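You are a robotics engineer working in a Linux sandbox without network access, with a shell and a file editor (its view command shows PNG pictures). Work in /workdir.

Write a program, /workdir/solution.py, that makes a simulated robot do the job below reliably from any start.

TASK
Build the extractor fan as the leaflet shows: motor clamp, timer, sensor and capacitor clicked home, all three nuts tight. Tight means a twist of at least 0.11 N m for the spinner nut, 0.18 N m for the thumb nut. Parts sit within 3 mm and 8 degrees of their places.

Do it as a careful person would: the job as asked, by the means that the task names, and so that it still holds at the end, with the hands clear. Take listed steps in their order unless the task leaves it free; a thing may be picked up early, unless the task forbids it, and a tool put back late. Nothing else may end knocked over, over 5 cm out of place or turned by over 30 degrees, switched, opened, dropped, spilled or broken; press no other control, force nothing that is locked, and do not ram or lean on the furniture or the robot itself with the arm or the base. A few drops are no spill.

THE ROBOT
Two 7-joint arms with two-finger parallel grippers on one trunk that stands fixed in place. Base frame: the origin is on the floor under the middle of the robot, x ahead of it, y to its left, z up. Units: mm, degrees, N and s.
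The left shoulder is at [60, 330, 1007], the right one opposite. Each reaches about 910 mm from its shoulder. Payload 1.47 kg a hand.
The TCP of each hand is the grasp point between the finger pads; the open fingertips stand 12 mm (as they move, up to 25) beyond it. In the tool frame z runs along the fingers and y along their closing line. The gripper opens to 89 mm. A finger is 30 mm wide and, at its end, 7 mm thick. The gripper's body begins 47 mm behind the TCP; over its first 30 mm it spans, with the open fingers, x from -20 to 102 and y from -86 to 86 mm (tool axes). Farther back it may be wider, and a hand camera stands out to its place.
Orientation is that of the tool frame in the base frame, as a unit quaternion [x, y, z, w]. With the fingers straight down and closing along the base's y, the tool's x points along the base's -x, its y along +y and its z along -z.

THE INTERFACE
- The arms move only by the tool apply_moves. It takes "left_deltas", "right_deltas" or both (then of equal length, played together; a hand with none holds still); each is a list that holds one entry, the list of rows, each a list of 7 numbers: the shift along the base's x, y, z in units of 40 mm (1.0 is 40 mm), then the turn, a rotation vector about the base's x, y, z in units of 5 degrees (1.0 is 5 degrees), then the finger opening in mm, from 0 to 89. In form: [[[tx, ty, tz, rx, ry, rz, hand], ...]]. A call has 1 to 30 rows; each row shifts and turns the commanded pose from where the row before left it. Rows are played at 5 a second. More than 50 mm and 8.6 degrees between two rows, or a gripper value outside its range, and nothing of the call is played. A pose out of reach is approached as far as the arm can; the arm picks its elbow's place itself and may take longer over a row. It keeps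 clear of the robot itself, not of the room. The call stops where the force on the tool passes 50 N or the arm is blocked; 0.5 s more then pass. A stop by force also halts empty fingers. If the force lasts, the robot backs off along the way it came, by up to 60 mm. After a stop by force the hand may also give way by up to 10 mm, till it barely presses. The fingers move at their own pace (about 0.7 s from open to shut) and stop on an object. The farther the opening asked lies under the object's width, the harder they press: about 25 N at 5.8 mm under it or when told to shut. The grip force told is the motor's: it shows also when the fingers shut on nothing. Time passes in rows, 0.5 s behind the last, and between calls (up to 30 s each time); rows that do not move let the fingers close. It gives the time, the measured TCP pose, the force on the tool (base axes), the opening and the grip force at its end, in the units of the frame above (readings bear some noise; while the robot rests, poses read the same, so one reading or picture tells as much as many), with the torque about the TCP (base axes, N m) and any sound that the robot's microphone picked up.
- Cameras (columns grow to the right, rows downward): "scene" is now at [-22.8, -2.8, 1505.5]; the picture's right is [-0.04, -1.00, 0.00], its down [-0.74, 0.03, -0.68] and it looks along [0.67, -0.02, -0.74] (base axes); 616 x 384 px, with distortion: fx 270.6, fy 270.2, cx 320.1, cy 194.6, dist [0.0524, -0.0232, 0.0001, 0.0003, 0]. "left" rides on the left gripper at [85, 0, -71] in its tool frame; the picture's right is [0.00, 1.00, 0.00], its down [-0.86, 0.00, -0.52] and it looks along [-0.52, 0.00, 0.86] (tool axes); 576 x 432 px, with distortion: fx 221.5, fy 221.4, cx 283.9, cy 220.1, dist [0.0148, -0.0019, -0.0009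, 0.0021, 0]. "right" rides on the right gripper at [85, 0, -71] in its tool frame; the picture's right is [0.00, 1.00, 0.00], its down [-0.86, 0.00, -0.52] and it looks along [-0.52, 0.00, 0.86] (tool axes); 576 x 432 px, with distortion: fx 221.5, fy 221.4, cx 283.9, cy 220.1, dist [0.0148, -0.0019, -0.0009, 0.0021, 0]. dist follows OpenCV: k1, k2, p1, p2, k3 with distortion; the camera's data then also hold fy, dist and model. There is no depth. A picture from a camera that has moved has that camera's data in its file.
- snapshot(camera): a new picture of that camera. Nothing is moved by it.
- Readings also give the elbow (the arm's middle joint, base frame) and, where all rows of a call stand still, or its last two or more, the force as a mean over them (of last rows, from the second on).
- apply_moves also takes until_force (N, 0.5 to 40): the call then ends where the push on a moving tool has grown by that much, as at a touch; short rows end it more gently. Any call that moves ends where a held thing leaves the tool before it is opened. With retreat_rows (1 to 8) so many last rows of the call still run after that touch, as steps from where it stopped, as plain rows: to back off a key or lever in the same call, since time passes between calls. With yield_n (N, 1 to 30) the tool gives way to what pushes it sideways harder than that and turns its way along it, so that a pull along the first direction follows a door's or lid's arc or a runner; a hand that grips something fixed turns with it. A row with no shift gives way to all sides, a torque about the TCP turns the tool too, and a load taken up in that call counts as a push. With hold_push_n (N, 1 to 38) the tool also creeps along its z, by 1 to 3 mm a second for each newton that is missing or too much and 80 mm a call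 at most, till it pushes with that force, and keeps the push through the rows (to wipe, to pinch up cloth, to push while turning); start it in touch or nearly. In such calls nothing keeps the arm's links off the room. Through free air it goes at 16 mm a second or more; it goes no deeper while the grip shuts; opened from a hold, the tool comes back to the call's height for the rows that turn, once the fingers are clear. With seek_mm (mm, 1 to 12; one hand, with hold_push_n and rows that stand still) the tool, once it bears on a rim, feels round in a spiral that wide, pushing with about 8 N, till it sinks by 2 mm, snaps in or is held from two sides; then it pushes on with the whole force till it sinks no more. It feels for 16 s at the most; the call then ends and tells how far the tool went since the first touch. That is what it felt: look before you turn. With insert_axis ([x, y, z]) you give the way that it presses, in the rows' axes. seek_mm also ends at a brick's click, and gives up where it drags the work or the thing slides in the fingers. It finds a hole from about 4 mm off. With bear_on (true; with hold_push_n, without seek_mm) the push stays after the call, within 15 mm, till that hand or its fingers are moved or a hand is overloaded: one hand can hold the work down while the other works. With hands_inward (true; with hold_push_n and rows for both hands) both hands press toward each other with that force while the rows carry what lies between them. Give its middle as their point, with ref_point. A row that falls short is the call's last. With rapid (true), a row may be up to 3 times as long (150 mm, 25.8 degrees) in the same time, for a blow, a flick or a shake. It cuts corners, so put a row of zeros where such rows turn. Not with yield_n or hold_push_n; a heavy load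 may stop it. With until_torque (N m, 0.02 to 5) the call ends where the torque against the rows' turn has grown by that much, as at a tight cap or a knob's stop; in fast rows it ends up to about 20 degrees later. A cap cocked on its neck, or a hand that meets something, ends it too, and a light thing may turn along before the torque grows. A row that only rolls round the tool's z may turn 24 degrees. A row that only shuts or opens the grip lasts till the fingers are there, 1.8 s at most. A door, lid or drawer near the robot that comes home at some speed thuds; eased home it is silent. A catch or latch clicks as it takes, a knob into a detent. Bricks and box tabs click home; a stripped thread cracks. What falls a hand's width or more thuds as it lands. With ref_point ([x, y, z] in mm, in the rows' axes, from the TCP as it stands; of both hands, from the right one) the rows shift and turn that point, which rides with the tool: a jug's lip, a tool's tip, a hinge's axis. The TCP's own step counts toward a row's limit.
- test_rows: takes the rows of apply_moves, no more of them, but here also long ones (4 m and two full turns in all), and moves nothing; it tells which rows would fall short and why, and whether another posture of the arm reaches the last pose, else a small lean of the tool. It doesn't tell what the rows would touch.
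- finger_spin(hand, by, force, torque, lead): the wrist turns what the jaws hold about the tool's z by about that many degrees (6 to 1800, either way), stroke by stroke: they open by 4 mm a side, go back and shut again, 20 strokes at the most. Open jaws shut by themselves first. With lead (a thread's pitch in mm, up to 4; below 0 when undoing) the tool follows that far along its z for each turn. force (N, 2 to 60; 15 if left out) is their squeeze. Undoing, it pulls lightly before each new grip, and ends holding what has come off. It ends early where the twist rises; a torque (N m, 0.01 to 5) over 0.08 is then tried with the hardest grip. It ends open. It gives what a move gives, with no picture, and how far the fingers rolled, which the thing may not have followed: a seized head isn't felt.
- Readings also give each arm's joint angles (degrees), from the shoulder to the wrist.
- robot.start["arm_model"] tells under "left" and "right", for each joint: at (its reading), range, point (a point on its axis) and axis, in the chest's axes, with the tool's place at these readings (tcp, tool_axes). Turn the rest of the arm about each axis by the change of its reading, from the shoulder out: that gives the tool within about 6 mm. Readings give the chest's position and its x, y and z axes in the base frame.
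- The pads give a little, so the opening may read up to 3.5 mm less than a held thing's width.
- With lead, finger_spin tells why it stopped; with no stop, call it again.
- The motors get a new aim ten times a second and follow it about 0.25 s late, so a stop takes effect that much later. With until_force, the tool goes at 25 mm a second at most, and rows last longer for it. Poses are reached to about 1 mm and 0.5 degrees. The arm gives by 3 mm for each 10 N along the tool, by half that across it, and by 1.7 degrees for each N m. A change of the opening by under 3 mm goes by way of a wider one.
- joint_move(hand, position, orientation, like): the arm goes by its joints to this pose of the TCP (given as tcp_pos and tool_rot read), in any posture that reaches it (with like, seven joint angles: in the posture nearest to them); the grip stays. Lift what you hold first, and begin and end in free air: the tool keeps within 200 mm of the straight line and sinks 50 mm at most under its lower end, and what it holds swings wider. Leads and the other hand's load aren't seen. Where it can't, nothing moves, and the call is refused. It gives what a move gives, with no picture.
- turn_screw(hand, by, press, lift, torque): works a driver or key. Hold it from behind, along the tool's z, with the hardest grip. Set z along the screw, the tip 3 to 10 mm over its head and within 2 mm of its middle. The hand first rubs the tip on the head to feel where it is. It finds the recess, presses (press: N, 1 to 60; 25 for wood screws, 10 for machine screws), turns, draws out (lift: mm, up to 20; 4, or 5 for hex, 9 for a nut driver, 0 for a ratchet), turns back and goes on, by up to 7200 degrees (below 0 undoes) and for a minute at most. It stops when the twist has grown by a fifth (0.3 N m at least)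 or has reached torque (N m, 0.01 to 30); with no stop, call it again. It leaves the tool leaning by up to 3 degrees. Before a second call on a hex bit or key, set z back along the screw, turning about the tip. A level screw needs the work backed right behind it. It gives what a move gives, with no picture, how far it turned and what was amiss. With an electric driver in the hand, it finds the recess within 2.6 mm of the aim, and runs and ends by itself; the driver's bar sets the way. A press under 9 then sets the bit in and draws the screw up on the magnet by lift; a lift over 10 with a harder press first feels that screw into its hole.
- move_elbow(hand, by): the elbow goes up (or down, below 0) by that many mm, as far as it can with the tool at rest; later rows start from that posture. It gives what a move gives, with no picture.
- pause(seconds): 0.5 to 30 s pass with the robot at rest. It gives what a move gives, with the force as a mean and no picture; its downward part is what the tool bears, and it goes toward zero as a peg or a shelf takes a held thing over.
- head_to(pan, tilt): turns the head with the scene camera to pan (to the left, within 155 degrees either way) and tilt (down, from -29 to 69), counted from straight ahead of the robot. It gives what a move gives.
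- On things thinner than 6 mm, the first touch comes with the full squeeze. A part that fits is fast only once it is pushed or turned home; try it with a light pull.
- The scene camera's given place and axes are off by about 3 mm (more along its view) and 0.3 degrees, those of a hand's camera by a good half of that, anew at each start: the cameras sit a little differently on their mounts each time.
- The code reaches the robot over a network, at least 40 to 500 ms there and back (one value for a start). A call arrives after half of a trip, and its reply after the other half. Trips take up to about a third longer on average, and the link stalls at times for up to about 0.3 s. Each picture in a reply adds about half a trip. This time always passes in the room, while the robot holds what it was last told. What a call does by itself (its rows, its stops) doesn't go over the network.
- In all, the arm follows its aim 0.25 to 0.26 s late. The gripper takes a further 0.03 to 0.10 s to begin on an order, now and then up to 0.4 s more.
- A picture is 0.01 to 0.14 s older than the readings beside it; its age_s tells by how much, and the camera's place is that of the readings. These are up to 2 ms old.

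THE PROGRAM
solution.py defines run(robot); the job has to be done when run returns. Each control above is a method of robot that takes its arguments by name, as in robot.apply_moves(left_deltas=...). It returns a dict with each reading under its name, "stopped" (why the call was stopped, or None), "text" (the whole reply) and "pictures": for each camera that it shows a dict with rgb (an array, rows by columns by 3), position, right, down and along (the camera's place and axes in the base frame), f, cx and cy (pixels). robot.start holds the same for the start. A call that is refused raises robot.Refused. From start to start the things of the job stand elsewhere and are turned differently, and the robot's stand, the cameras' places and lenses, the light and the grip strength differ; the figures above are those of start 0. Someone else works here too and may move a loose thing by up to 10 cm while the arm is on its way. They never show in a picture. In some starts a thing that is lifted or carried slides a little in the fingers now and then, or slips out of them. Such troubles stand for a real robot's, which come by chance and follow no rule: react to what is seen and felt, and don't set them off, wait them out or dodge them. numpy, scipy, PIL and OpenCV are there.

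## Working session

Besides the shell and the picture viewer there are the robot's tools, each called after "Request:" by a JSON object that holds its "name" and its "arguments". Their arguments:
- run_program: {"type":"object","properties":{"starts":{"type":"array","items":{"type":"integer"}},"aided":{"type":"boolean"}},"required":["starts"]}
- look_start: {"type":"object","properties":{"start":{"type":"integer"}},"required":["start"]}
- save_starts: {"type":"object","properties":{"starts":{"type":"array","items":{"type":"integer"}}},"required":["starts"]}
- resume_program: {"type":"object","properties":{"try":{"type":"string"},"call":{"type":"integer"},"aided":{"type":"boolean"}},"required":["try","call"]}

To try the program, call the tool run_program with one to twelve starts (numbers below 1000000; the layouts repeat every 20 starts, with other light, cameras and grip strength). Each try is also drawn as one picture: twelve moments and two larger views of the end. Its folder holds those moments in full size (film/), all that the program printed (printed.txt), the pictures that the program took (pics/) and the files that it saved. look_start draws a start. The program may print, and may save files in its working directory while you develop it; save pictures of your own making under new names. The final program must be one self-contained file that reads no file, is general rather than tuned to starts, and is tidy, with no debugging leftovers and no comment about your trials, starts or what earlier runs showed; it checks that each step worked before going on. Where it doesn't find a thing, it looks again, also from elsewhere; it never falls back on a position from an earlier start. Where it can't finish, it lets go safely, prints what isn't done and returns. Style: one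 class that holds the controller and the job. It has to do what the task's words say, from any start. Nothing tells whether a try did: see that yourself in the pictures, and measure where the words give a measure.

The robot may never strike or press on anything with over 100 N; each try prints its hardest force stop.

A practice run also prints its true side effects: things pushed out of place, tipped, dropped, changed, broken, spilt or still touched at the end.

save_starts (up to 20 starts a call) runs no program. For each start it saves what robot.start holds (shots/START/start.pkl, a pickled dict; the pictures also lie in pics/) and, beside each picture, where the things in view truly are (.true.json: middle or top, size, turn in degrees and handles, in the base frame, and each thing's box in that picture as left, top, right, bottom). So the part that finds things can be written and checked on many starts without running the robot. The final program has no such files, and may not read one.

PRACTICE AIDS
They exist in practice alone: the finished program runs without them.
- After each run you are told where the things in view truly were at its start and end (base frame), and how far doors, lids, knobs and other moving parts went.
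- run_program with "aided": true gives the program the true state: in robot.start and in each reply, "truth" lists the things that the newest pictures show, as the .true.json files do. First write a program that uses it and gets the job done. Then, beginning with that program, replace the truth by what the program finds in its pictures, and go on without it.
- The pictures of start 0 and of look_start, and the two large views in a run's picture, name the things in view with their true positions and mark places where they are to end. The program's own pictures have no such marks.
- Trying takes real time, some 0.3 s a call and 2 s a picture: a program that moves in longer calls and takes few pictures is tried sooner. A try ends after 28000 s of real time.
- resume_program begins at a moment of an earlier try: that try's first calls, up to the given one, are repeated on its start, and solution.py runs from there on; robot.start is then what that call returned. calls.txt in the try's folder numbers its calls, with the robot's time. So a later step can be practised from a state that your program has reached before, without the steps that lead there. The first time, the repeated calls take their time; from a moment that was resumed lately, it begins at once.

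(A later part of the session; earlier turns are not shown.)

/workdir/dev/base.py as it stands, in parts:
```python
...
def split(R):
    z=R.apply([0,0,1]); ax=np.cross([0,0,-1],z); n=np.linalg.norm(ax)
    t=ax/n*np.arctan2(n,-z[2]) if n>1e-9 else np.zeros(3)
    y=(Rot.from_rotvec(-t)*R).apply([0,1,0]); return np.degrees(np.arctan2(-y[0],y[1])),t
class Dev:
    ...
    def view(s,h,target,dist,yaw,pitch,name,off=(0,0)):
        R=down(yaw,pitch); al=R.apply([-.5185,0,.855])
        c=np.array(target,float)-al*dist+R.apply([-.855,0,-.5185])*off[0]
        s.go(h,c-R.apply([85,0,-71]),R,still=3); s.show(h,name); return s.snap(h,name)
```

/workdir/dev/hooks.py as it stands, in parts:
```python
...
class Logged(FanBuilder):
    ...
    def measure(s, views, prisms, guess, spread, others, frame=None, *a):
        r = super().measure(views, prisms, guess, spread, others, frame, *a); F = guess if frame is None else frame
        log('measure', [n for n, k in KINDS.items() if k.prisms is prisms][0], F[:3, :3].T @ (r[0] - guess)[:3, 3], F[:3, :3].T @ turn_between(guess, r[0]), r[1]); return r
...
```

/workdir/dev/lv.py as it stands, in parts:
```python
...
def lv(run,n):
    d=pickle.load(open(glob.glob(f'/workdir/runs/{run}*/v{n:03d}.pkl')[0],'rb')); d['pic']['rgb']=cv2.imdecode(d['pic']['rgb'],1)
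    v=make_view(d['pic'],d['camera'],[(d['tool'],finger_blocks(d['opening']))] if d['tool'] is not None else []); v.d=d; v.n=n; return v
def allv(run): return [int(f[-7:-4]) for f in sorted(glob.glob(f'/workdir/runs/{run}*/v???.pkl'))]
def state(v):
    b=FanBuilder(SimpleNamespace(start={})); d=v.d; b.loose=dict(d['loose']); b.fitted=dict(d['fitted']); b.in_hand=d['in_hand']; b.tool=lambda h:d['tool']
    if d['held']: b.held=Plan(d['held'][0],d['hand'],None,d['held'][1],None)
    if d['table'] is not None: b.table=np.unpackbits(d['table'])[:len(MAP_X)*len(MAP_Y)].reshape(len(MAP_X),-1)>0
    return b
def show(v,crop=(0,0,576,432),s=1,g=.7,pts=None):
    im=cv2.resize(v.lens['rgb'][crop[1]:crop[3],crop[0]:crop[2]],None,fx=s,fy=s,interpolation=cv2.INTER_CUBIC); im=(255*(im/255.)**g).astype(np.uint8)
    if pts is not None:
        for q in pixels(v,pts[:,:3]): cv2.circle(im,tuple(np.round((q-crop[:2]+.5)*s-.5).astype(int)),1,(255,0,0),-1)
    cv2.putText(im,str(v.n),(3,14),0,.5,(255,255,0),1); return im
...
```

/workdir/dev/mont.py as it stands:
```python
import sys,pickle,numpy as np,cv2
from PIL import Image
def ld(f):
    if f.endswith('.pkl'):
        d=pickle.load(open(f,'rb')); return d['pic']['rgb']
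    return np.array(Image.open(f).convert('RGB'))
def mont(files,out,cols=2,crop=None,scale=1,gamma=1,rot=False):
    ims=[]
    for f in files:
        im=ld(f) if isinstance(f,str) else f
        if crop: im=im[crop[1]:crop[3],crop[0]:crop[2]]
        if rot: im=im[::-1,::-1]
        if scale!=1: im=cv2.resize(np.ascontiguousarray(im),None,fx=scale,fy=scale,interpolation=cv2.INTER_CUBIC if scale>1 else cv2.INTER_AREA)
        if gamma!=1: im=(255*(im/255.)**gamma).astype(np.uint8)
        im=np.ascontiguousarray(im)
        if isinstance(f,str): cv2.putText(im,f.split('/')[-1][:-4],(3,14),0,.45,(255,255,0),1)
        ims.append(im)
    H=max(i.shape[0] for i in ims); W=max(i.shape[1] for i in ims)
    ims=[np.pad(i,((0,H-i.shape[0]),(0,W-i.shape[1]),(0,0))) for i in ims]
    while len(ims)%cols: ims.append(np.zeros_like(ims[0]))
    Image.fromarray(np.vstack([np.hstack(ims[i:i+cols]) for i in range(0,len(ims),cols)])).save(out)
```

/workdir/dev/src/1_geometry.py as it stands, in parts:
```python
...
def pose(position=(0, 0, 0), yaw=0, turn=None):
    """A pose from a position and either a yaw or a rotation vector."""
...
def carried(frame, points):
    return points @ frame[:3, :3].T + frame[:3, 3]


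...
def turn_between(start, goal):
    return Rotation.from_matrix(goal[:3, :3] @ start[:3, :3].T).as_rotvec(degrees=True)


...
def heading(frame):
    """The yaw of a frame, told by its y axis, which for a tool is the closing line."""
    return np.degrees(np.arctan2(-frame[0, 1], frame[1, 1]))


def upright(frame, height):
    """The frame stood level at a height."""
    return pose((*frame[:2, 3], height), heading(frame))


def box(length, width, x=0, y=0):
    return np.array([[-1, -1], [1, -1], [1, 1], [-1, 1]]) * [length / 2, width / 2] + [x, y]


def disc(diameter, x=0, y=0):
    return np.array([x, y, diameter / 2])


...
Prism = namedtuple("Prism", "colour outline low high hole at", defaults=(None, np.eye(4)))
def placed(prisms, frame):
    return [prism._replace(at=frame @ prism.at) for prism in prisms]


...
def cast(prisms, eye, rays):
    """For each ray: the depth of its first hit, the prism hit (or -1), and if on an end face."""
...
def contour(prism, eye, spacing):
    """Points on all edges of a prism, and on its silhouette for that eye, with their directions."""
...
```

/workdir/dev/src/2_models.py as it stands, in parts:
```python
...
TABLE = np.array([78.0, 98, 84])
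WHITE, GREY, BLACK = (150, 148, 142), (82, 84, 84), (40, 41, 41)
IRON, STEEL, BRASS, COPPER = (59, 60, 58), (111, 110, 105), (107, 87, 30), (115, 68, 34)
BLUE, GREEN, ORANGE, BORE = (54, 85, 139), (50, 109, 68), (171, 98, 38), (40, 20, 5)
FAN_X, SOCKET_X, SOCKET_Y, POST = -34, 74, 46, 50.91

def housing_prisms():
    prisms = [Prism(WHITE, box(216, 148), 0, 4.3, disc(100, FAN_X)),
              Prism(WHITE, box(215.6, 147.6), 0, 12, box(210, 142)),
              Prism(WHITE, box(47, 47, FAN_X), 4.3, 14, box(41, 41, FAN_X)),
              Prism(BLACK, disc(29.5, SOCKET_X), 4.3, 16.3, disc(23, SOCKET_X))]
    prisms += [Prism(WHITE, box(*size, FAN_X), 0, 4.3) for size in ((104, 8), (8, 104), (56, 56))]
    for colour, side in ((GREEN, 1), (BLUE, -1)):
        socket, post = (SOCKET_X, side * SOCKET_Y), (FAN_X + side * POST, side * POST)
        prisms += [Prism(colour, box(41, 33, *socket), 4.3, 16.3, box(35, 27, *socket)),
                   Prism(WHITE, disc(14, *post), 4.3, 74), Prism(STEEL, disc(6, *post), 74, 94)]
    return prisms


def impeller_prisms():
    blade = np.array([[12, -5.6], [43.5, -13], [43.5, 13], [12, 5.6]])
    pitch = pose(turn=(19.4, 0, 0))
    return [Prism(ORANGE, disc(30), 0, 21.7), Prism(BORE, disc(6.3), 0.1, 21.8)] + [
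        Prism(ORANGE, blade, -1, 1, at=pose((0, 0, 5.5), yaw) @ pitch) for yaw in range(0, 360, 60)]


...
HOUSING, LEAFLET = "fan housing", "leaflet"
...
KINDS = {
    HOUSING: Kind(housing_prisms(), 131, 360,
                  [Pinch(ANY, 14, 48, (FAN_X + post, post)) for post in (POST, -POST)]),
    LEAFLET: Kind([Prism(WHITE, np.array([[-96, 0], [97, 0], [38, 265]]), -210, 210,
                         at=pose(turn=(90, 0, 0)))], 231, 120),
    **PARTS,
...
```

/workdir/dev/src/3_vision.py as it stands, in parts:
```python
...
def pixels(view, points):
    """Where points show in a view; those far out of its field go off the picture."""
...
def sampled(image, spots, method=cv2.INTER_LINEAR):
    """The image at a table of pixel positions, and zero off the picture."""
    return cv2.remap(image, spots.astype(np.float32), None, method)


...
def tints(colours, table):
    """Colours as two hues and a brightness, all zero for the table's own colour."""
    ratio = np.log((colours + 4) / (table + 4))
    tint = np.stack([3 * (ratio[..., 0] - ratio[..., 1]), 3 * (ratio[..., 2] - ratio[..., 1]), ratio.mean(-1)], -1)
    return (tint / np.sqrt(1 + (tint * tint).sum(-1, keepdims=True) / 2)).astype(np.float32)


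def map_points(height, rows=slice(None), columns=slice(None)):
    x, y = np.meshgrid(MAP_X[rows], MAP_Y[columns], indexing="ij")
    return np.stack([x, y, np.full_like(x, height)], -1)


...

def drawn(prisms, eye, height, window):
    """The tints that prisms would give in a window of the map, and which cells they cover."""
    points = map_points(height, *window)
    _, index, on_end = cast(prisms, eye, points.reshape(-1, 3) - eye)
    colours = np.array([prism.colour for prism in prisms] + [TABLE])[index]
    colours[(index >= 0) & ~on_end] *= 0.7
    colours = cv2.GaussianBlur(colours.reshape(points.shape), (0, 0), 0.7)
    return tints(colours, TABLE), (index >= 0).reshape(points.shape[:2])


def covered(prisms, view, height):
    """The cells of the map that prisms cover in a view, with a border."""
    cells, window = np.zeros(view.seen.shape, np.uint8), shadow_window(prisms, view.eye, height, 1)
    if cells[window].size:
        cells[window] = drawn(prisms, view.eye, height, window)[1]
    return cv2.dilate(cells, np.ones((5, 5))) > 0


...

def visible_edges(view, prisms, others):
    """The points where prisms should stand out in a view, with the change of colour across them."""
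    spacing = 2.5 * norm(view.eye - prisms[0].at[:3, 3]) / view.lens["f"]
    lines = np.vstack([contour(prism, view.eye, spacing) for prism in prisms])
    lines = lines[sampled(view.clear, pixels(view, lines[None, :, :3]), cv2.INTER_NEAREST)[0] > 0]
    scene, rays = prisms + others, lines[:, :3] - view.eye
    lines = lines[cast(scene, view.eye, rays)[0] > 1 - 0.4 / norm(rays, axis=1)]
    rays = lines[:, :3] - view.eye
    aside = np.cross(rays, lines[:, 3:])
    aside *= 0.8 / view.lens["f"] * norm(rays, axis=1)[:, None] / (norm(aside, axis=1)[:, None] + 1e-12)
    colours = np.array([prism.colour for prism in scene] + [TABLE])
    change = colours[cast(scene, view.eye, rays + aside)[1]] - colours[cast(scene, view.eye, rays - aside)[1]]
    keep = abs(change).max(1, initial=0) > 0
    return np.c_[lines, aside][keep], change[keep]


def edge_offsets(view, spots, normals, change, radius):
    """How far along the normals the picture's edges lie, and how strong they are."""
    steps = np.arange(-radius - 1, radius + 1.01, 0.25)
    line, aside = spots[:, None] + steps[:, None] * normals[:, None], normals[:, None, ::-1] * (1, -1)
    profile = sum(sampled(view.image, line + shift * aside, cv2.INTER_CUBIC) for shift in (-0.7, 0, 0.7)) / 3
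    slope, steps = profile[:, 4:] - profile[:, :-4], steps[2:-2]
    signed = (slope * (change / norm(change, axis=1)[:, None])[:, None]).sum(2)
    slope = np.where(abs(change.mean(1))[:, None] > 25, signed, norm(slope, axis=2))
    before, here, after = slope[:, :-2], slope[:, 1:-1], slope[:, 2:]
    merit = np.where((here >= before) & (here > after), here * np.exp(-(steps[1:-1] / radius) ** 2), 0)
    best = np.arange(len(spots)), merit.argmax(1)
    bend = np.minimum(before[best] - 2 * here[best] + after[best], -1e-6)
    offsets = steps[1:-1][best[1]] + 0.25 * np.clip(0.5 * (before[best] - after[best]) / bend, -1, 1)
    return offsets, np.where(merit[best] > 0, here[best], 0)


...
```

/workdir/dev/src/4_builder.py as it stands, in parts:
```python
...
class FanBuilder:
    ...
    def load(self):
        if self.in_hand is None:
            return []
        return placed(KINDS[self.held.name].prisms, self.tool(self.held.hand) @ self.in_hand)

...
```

View /workdir/dev/t.png

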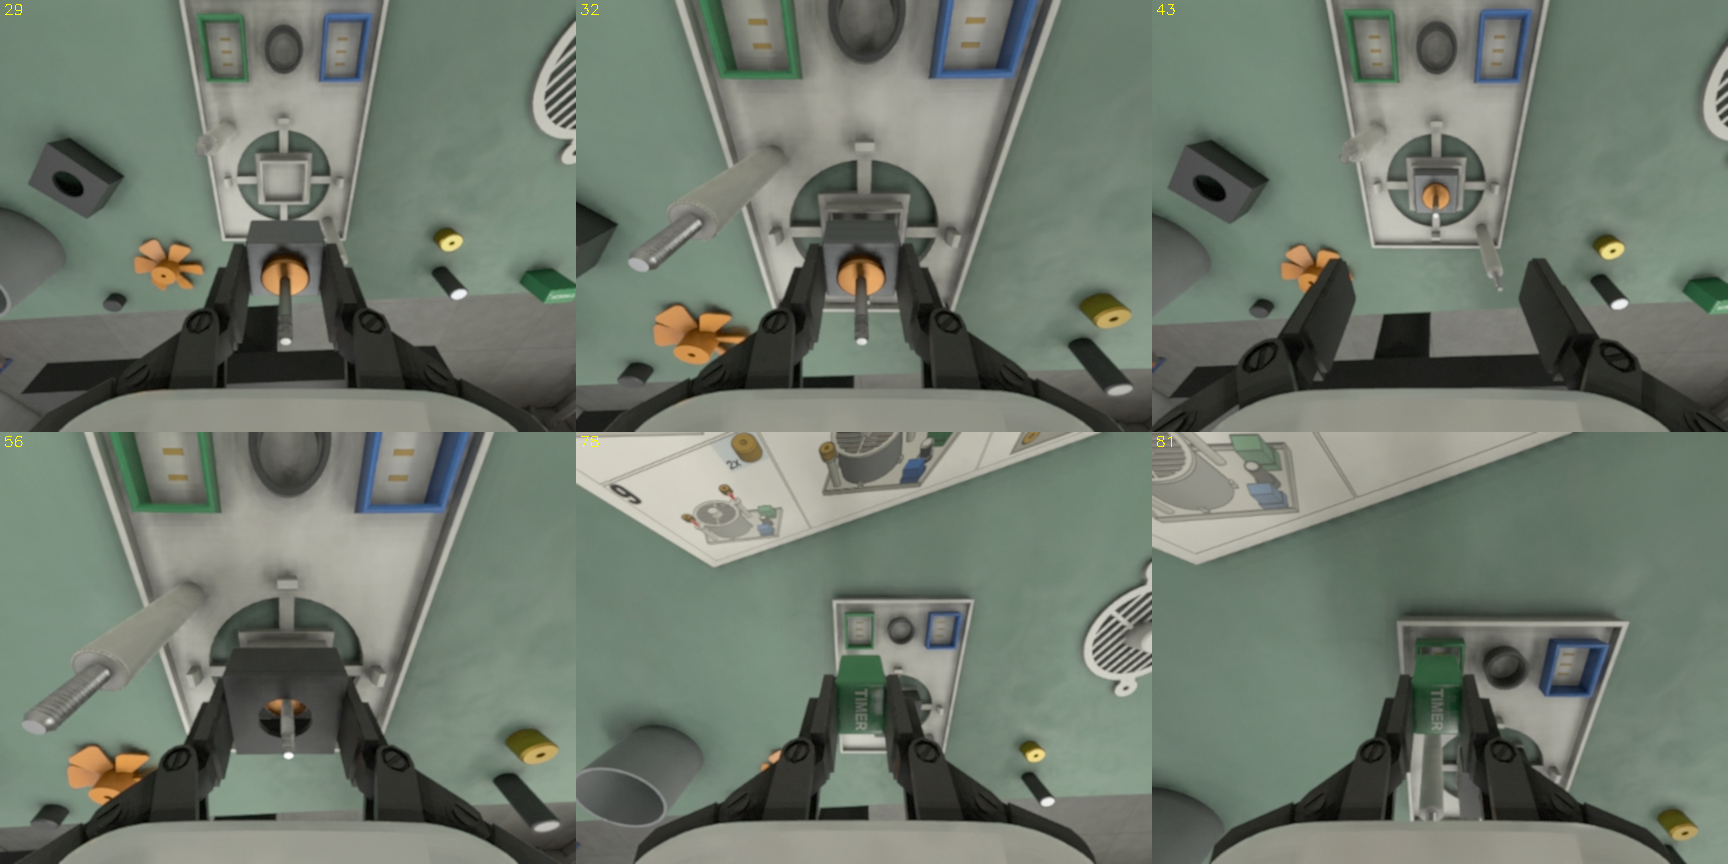

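```bash
cd /workdir; cat > /tmp/a.py <<'E'
exec(open('/workdir/dev/lv.py').read().split("if __name__")[0])
ims=[]
for n in (35,38):
    v=lv('011_start42',n); b=state(v)
    H=b.loose[HOUSING]; print(n,H[:3,3],heading(H))
    L,ch=visible_edges(v,placed(KINDS[HOUSING].prisms,H),b.load())
    ims.append(show(v,(60,0,520,345),2,.7,L))
mont(ims,'/workdir/dev/t.png',2)
E
python3 /tmp/a.py; grep -v '^ *\.[0-9]' runs/011_start42/log.txt | cut -c1-170 | sed -n 28,75p
```

```text
35 [598.44136768 -93.38321677 740.        ] -81.56702711358467
38 [598.03169155 -97.86089875 740.        ] -81.62466781177459
 CHANGE first thumb nut None <513.2 -404.9 740.0 y-0.0 t0.0>
 CHANGE second thumb nut None <777.8 -154.9 740.0 y-0.0 t0.0>
>fit motor
 >take Plan(motor left w40 g<0.0 -0.0 36.4 y180.0 t0.0> -> <593.5 -59.8 746.0 y8.4 t0.0>)
  look v12 left bias [1.31, -1.18, 0.18]
  measure motor [-0.73, -0.11, 0.0] [0.0, 0.0, 0.89] 0.51
  settled [0.16, -0.75, -0.29] [0.05, 0.31, -0.28]
  settled [-0.14, -0.55, -1.09] [0.05, 0.31, -0.4]
  look v16 left bias [1.05, -1.16, 0.13]
  measure motor [-0.16, 0.02, 0.0] [0.0, 0.0, -0.0] 0.60
 >insert Plan(motor left w40 g<0.0 -0.0 36.4 y180.0 t0.0> -> <593.5 -59.8 746.0 y8.4 t0.0>)
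 !insert RuntimeError('the motor slipped out of the fingers')
!fit RuntimeError('the motor slipped out of the fingers')
>fit motor
 >survey [leaflet fan housing motor]
  look v22 left bias [1.48, -1.23, 0.32]
  look v25 right bias [0.71, 0.94, -0.73]
  measure motor [-0.11, 1.76, 0.0] [0.0, 0.0, -1.85] 0.55
  CHANGE motor None <467.4 269.3 740.0 y-1.9 t0.0>
 >take Plan(motor left w40 g<0.0 -0.0 36.4 y180.0 t0.0> -> <593.5 -59.8 746.0 y8.4 t0.0>)
  look v28 left bias [1.34, -1.4, 0.06]
  measure motor [-0.59, -0.46, 0.0] [0.0, 0.0, -1.41] 0.52
  settled [-0.05, -1.0, -0.57] [-0.22, -0.08, -0.09]
  settled [0.15, -0.7, 1.23] [-0.22, -0.08, -0.09]
  look v32 left bias [1.25, -1.33, 0.11]
  measure motor [1.02, 0.04, 0.0] [0.0, 0.0, 0.0] 0.58
 >insert Plan(motor left w40 g<0.0 -0.0 36.4 y180.0 t0.0> -> <593.5 -59.8 746.0 y8.4 t0.0>)
   look v35 left bias [1.33, -1.19, 0.25]
   measure fan housing [-0.58, -0.33, 0.0] [0.0, 0.0, -0.06] 0.73
   measure motor [0.42, 0.0, 1.06] [-0.0, -1.34, -0.0] 0.56
  look v38 left bias [1.35, -1.56, 0.32]
  measure fan housing [1.49, -0.84, 0.0] [0.0, 0.0, -0.03] 0.47
   measure motor [0.49, -0.0, 1.11] [-0.0, -1.18, 0.0] 0.48
  settled [-1.03, -0.38, -0.4] [-0.28, 0.03, 0.13]
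  LOW motor <0.5 1.2 11.8 y90.0 t0.3> True
  look v47 left bias [1.15, -1.24, 0.31]
  measure fan housing [0.0, -0.06, 0.0] [0.0, 0.0, 0.04] 0.46
   measure motor [0.32, 0.0, 1.18] [0.0, -1.19, -0.0] 0.53
  settled [0.39, -0.21, -0.5] [-0.28, 0.03, 0.07]
  LOW motor <0.1 0.1 11.7 y89.9 t0.3> True
  look v56 left bias [1.28, -1.46, 0.19]
  measure fan housing [0.18, 0.23, 0.0] [0.0, 0.0, -0.03] 0.49
   measure motor [0.48, -0.0, 1.03] [0.0, -1.24, 0.0] 0.54
  settled [0.24, -0.17, 0.0] [-0.27, 0.05, 0.03]
  LOW motor <-0.5 -0.7 11.1 y90.0 t0.3> True
  look v64 left bias [1.16, -1.45, 0.01]
  measure fan housing [-0.29, -0.11, 0.0] [0.0, 0.0, -0.01] 0.51
   measure motor [0.44, -0.0, 1.04] [0.0, -1.27, -0.0] 0.51
```

View /workdir/dev/t.png

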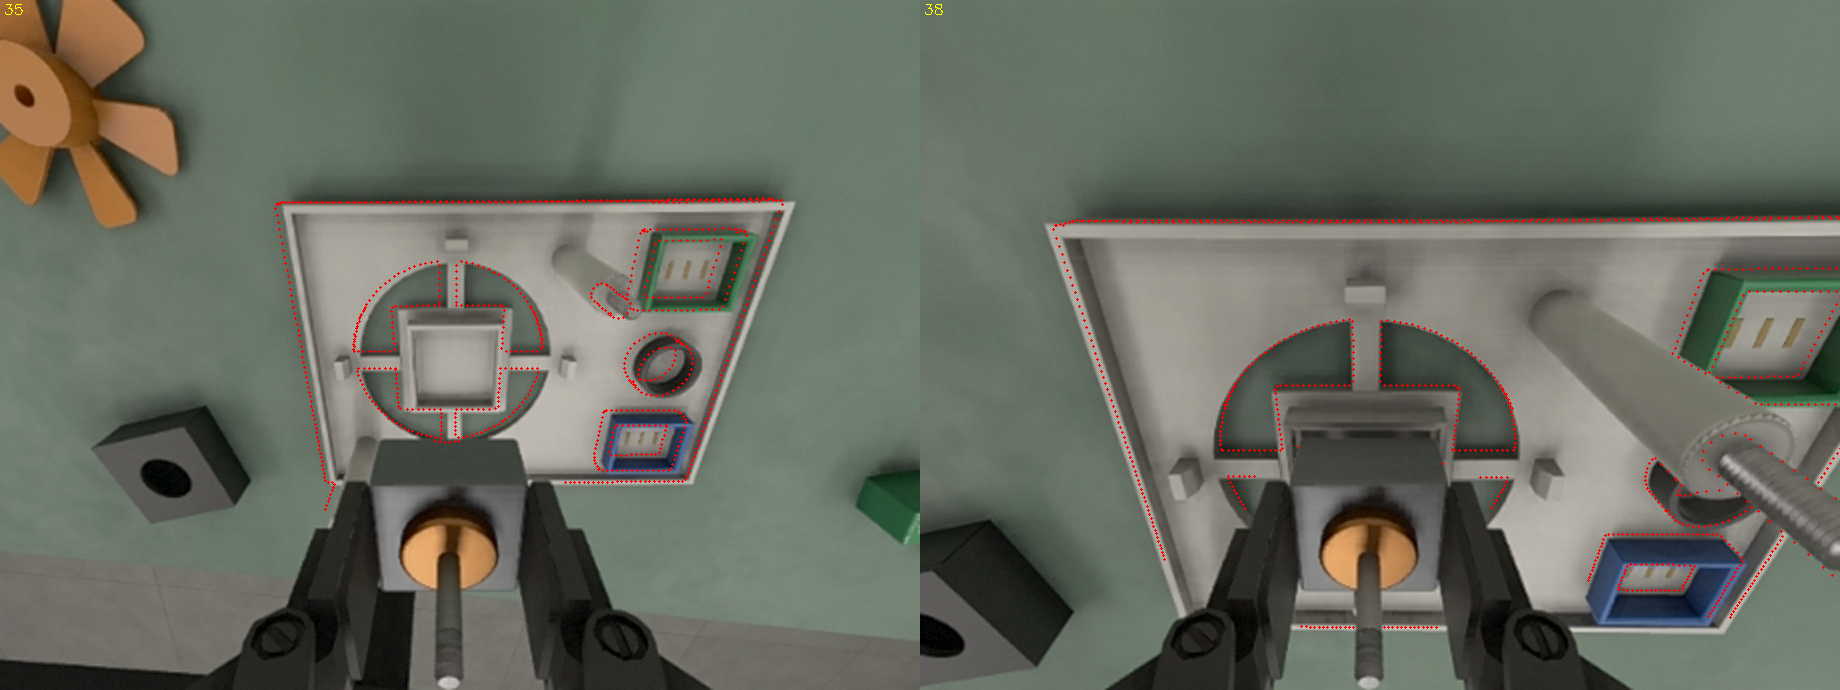

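```bash
cd /workdir; cat > /tmp/a.py <<'E'
exec(open('/workdir/dev/lv.py').read().split("if __name__")[0])
ims=[show(lv('011_start42',38),(150,120,380,290),4,.9),show(lv('011_start41',32),(90,0,320,170),4,.9),show(lv('011_start41',29),(170,0,400,170),4,.9),show(lv('011_start41',29),(170,90,400,260),4,.9)]
mont(ims,'/workdir/dev/t.png',2)
E
python3 /tmp/a.py
```

```text
(no output)
```

View /workdir/dev/t.png

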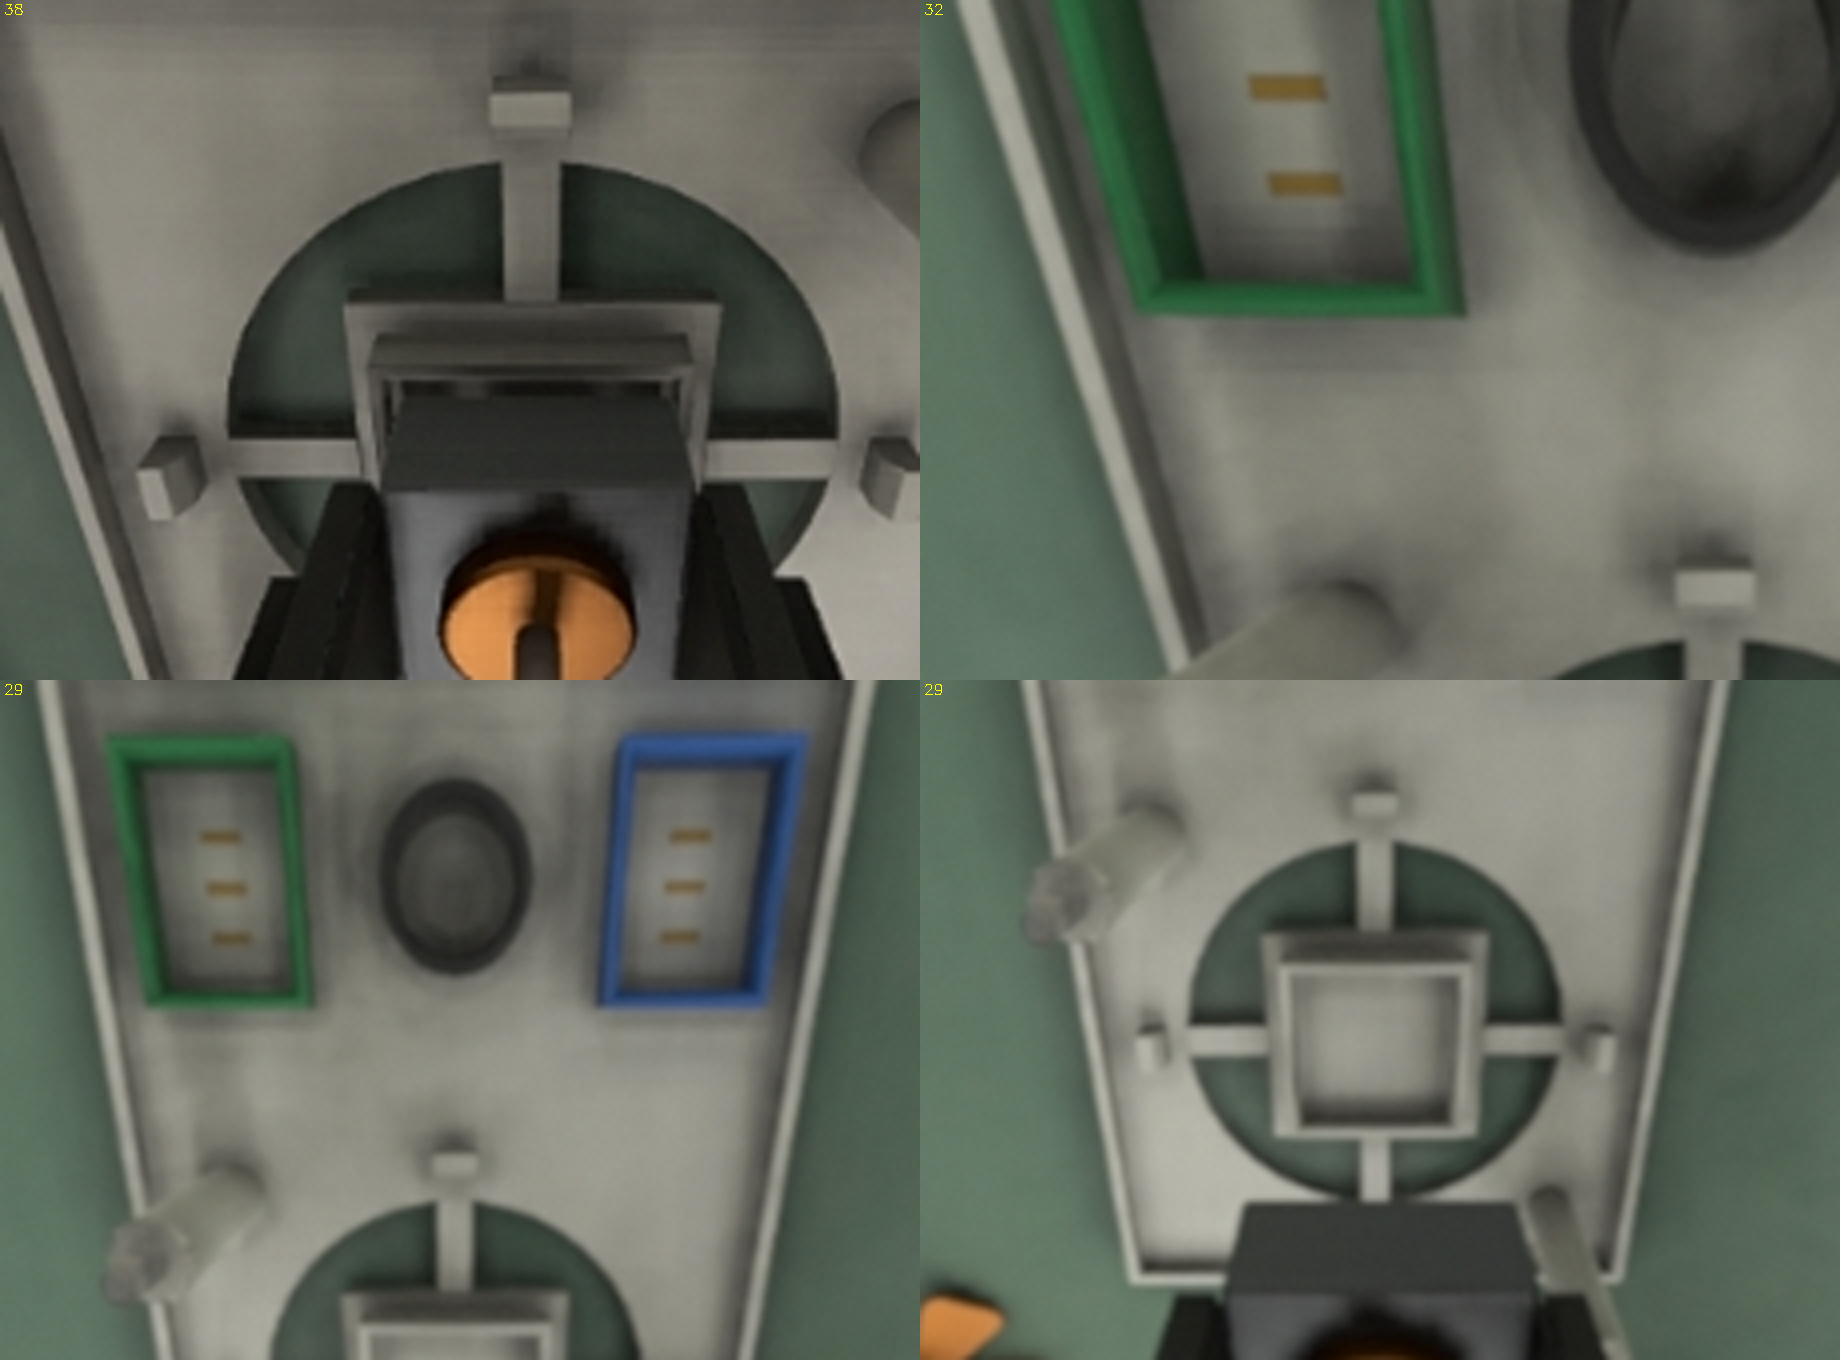

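```bash
cd /workdir; cat > /tmp/a.py <<'E'
exec(open('/workdir/dev/lv.py').read().split("if __name__")[0])
TN={'motor':'fan motor','timer':'timer module','motor clamp':'motor clamp'}
for run in ('011_start41','011_start42'):
  last=None
  for n in allv(run):
    d=pickle.load(open(glob.glob(f'/workdir/runs/{run}*/v{n:03d}.pkl')[0],'rb'))
    if d['in_hand'] is None or d['held'][0] not in TN: last=None; continue
    t=[t for t in d['truth'] if t['name']==TN[d['held'][0]]]
    if not t: continue
    t=t[0]; F=upright(d['tool']@d['in_hand'],0); T=pose(F[:3,3],heading(d['tool']))
    c=np.array(t['centre'],float); h=(t['foot_top_z'][0]+t['foot_top_z'][1])/2
    e=carried(inv(T),c); 
    if last is None: print('--',run,d['held'][0]); k=0
    k+=1; last=1
    if k<5 or k%4==0: print(n,e[:2].round(1),'dz %.1f'%(t['foot_top_z'][0]-(d['tool']@d['in_hand'])[2,3]),'tilt',t['tilt'],'o',d['opening'])
E
python3 /tmp/a.py; python3 - <<'E'
import pickle
d=pickle.load(open('/workdir/runs/011_start42/v038.pkl','rb')); print(d['truth'][:2])
E
```

```text
-- 011_start41 motor
29 [ 2.1 -0.4] dz -0.6 tilt 0 o 39.9
32 [ 2.4 -0.5] dz 0.2 tilt 0 o 39.9
-- 011_start41 motor clamp
53 [1.4 0.1] dz -0.6 tilt 0 o 54.9
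56 [2.2 0.1] dz -0.5 tilt 0 o 54.9
-- 011_start41 timer
78 [1.9 0.3] dz 0.3 tilt 0 o 26.1
81 [ 2.  -0.2] dz 0.1 tilt 0 o 26.1
90 [2.2 0.3] dz 0.3 tilt 0 o 26.1
99 [ 1.8 -0.2] dz -0.3 tilt 0 o 26.1
135 [ 1.9 -0.1] dz -0.5 tilt 0 o 26.1
171 [2.3 0.1] dz -0.5 tilt 0 o 26.1
205 [2.  0.2] dz -0.1 tilt 0 o 26.1
-- 011_start41 timer
218 [ 2.4 -0.4] dz 0.2 tilt 0 o 26.0
221 [ 2. -0.] dz 0.3 tilt 0 o 26.0
228 [2.1 0.6] dz -0.4 tilt 0 o 26.0
237 [2.8 0.5] dz 0.1 tilt 0 o 26.0
260 [ 2.6 -0.2] dz 0.6 tilt 0 o 26.0
290 [2.5 0.6] dz -3.6 tilt 2 o 26.0
323 [ 2.4 -0.3] dz -3.9 tilt 2 o 26.0
-- 011_start41 timer
337 [ 3.2 -0.5] dz 0.4 tilt 0 o 25.8
340 [3.3 0.2] dz -0.3 tilt 0 o 25.8
344 [ 3.  -0.2] dz 0.3 tilt 0 o 25.8
351 [2.9 0.3] dz -0.2 tilt 0 o 25.8
384 [2.8 0.1] dz -0.4 tilt 0 o 25.8
416 [ 2.6 -0.3] dz -0.2 tilt 0 o 25.8
449 [ 2.8 -0.8] dz 0.1 tilt 1 o 25.8
-- 011_start41 timer
462 [ 2.9 -0.1] dz 0.1 tilt 0 o 26.0
465 [3.4 0.3] dz 0.5 tilt 0 o 26.0
474 [3.3 0.4] dz 0.3 tilt 0 o 26.0
480 [ 3.5 -0.3] dz 0.3 tilt 0 o 26.0
509 [ 3.4 -0.4] dz 0.2 tilt 0 o 26.0
540 [2.9 0.4] dz 0.8 tilt 0 o 26.0
578 [ 2.7 -0.3] dz -3.9 tilt 2 o 26.0
-- 011_start41 timer
592 [2.4 0.1] dz -0.1 tilt 0 o 26.2
595 [2.  0.2] dz 0.0 tilt 0 o 26.2
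599 [2.5 0.5] dz -0.2 tilt 0 o 26.2
608 [ 1.6 -0.2] dz -0.3 tilt 0 o 26.2
641 [2.3 0.4] dz -0.2 tilt 0 o 26.2
672 [ 2.4 -0.2] dz -0.6 tilt 0 o 26.2
705 [ 2.4 -0.1] dz -0.2 tilt 0 o 26.2
-- 011_start41 timer
720 [4.  0.3] dz -0.3 tilt 0 o 26.0
723 [ 3.3 -0.3] dz 0.2 tilt 1 o 26.0
729 [ 3.8 -0. ] dz 0.1 tilt 0 o 26.0
738 [3.9 0.3] dz 0.1 tilt 0 o 26.0
763 [ 3.5 -0.1] dz -0.5 tilt 0 o 26.0
799 [ 4.1 -0.2] dz -0.1 tilt 0 o 26.0
828 [ 3.4 -0.1] dz -0.1 tilt 1 o 26.0
-- 011_start42 motor
35 [ 0.9 -1.8] dz -2.3 tilt 0 o 40.0
38 [ 0.7 -0.9] dz -2.5 tilt 0 o 40.0
47 [ 0.7 -1.2] dz -2.1 tilt 0 o 40.0
56 [ 0.7 -1.4] dz -2.7 tilt 0 o 40.0
81 [ 1.4 -1.3] dz -2.4 tilt 0 o 40.0
-- 011_start42 motor clamp
123 [1.5 1.1] dz 0.1 tilt 0 o 54.7
126 [0.6 0.8] dz 0.3 tilt 0 o 54.7
-- 011_start42 timer
146 [-0.2  1. ] dz 0.6 tilt 0 o 26.1
149 [0.1 0.6] dz 0.1 tilt 0 o 26.1
154 [-0.5  0.3] dz -0.2 tilt 0 o 26.1
158 [0.1 0.8] dz 0.7 tilt 0 o 26.1
182 [-0.1  0.7] dz -0.5 tilt 0 o 26.1
211 [-1.2  0.6] dz -0.7 tilt 3 o 26.1
242 [-1.2  0.3] dz -0.4 tilt 3 o 26.1
-- 011_start42 timer
255 [-0.3  0.5] dz -0.3 tilt 0 o 25.7
258 [-0.2  0.9] dz -0.2 tilt 0 o 25.7
262 [0.3 1.3] dz 0.4 tilt 0 o 25.7
266 [0.3 0.6] dz 0.3 tilt 0 o 25.7
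291 [-0.7  0.6] dz 0.3 tilt 1 o 25.7
325 [0.3 0.4] dz 0.2 tilt 1 o 25.7
363 [-0.1  0.3] dz 0.3 tilt 0 o 25.7
-- 011_start42 timer
377 [-0.6  0. ] dz 0.1 tilt 1 o 26.2
380 [-0.1  0.5] dz 0.3 tilt 1 o 26.2
389 [-0.7  0.9] dz 0.1 tilt 1 o 26.2
394 [-0.9 -0.1] dz 0.6 tilt 1 o 26.2
424 [-0.5  0.7] dz 0.3 tilt 1 o 26.2
448 [-0.6  0.6] dz 0.0 tilt 1 o 26.2
479 [-0.  0.] dz 0.3 tilt 0 o 26.2
-- 011_start42 timer
493 [-0.6  0.7] dz 0.1 tilt 0 o 26.0
496 [-0.7  0.5] dz 0.1 tilt 0 o 26.0
505 [-0.7  0.9] dz 0.0 tilt 0 o 26.0
514 [-0.5  0.1] dz -0.2 tilt 0 o 26.0
540 [-0.3  0.2] dz 0.4 tilt 0 o 26.0
560 [-0.8  0.3] dz -0.4 tilt 0 o 26.0
590 [-0.  -0.1] dz -0.7 tilt 0 o 26.0
-- 011_start42 timer
603 [-0.7  0.5] dz -0.2 tilt 0 o 26.1
606 [-0.4  0.8] dz -0.2 tilt 0 o 26.1
613 [0.1 0.8] dz 0.4 tilt 0 o 26.1
618 [-0.5  0.5] dz 0.7 tilt 0 o 26.1
649 [-0.4  1. ] dz -0.3 tilt 0 o 26.1
671 [-0.6  0.6] dz -0.3 tilt 0 o 26.1
695 [-0.3  0.4] dz -0.2 tilt 0 o 26.1
-- 011_start42 timer
709 [-0.3  0.3] dz -0.0 tilt 0 o 26.2
712 [0.  0.1] dz -0.0 tilt 0 o 26.2
720 [-0.5  0.4] dz 0.4 tilt 0 o 26.2
727 [-0.1  0.6] dz 0.4 tilt 0 o 26.2
756 [-0.1 -0. ] dz -0.1 tilt 0 o 26.2
781 [-0.1  0.6] dz -0.2 tilt 0 o 26.2
814 [-0.   0.2] dz -0.3 tilt 0 o 26.2
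[{'name': 'fan housing', 'centre': [597.0, -96.0, 787.0], 'size': [216.0, 148.0, 94.0], 'yaw': -82.0, 'tilt': 0, 'foot_top_z': [740.0, 834.0]}, {'name': 'fan motor', 'centre': [592.0, -64.0, 787.0], 'size': [40.0, 40.0, 60.0], 'yaw': 8.0, 'tilt': 0, 'foot_top_z': [757.0, 817.0]}]
```

```bash
cd /workdir/dev; python3 - <<'E'
import re
s=open('src/3_vision.py').read()
old=s[s.index("def visible_edges"):s.index("def edge_offsets")]
new='''def visible_edges(view, prisms, others):
    """The points where prisms should stand out in a view, with the change of colour across them."""
    spacing = 2.5 * norm(view.eye - prisms[0].at[:3, 3]) / view.lens["f"]
    lines = np.vstack([contour(prism, view.eye, spacing) for prism in prisms])
    lines = lines[sampled(view.clear, pixels(view, lines[None, :, :3]), cv2.INTER_NEAREST)[0] > 0]
    scene, rays = prisms + others, lines[:, :3] - view.eye
    lines = lines[cast(scene, view.eye, rays)[0] > 1 - 0.4 / norm(rays, axis=1)]
    rays = lines[:, :3] - view.eye
    aside = np.cross(rays, lines[:, 3:])
    aside *= 0.8 / view.lens["f"] * norm(rays, axis=1)[:, None] / (norm(aside, axis=1)[:, None] + 1e-12)
    change = shaded(scene, view.eye, rays + aside) - shaded(scene, view.eye, rays - aside)
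    keep = abs(change).max(1, initial=0) > 10
    return np.c_[lines, aside][keep], change[keep]


'''
s=s.replace(old,new)
old=s[s.index("def drawn"):s.index("def covered")]
new='''def shaded(prisms, eye, rays):
    """The colours that rays meet: the sides of things get less light than their tops."""
    _, index, on_end = cast(prisms, eye, rays)
    colours = np.array([prism.colour for prism in prisms] + [TABLE])[index]
    return colours * np.where((index >= 0) & ~on_end, 0.7, 1)[:, None]


def drawn(prisms, eye, height, window):
    """The tints that prisms would give in a window of the map, and which cells they cover."""
    points = map_points(height, *window)
    colours = shaded(prisms, eye, points.reshape(-1, 3) - eye).reshape(points.shape)
    return tints(cv2.GaussianBlur(colours, (0, 0), 0.7), TABLE), (colours != TABLE).any(2)


'''
s=s.replace(old,new)
open('src/3_vision.py','w').write(s)
s=open('src/2_models.py').read()
old=s[s.index("def housing_prisms"):s.index("def impeller_prisms")]
new='''def housing_prisms():
    prisms = [Prism(WHITE, box(216, 148), 0, 14, box(210, 142)),
              Prism(WHITE, box(214, 146), 0, 6, disc(100, FAN_X)),
              Prism(WHITE, box(47, 47, FAN_X), 6, 18, box(42, 42, FAN_X)),
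              Prism(BLACK, disc(29, SOCKET_X), 6, 18, disc(23, SOCKET_X))]
    prisms += [Prism(WHITE, box(*size, FAN_X), 0, 6) for size in ((104, 8), (8, 104), (56, 56))]
    prisms += [Prism(WHITE, box(5, 10, 56.5), 6, 18, at=pose((FAN_X, 0, 0), yaw)) for yaw in range(0, 360, 90)]
    for colour, side in ((GREEN, 1), (BLUE, -1)):
        socket, post = (SOCKET_X, side * SOCKET_Y), (FAN_X + side * POST, side * POST)
        prisms += [Prism(colour, box(41, 33, *socket), 6, 18, box(35, 27, *socket)),
                   Prism(WHITE, disc(14, *post), 6, 76), Prism(STEEL, disc(6, *post), 76, 94)]
    return prisms


'''
s=s.replace(old,new)
open('src/2_models.py','w').write(s)
E
cd /workdir; cat > /tmp/a.py <<'E'
exec(open('/workdir/dev/lv.py').read().split("if __name__")[0])
ims=[]
for run,n in (('011_start42',35),('011_start42',38),('011_start41',32),('011_start41',81)):
    v=lv(run,n); b=state(v)
    H=b.loose[HOUSING]; P=KINDS[HOUSING].prisms; O=b.load()+b.prisms(HOUSING)[len(P):]
    F,a=b.measure([v],P,H,(4,4,0,0,0,2),O,None,(8,5,3,2,1.5)); print(n,F[:3,3].round(2),heading(F),a)
    G,a=b.measure([v],P,F,(4,4,3,1,1,2),O); print('   ',G[:3,3].round(2),turn_between(F,G).round(2),a)
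    L,ch=visible_edges(v,placed(P,G),O)
    ims.append(show(v,(130,0,500,320),2.5,.8,L))
mont(ims,'/workdir/dev/t.png',2)
E
python3 /tmp/a.py
```

```text
35 [598.51 -97.17 740.  ] -81.71167531569904 0.8363384188626907
    [598.44 -97.23 739.7 ] [ 0.09 -0.01 -0.02] 0.8433818433818434
38 [598.28 -97.5  740.  ] -81.70399734778172 0.7205128205128205
    [598.28 -97.56 739.77] [ 0.14 -0.05 -0.02] 0.6946222791293214
32 [ 647.54 -153.81  740.  ] -4.312978032291314 0.3584534731323722
    [ 647.47 -153.81  737.53] [0.02 0.06 0.01] 0.6835860250494397
81 [ 647.34 -153.35  740.  ] -4.2117371078896015 0.5007052186177715
    [ 646.52 -153.52  737.99] [ 0.49  0.04 -0.25] 0.7604017216642754
```

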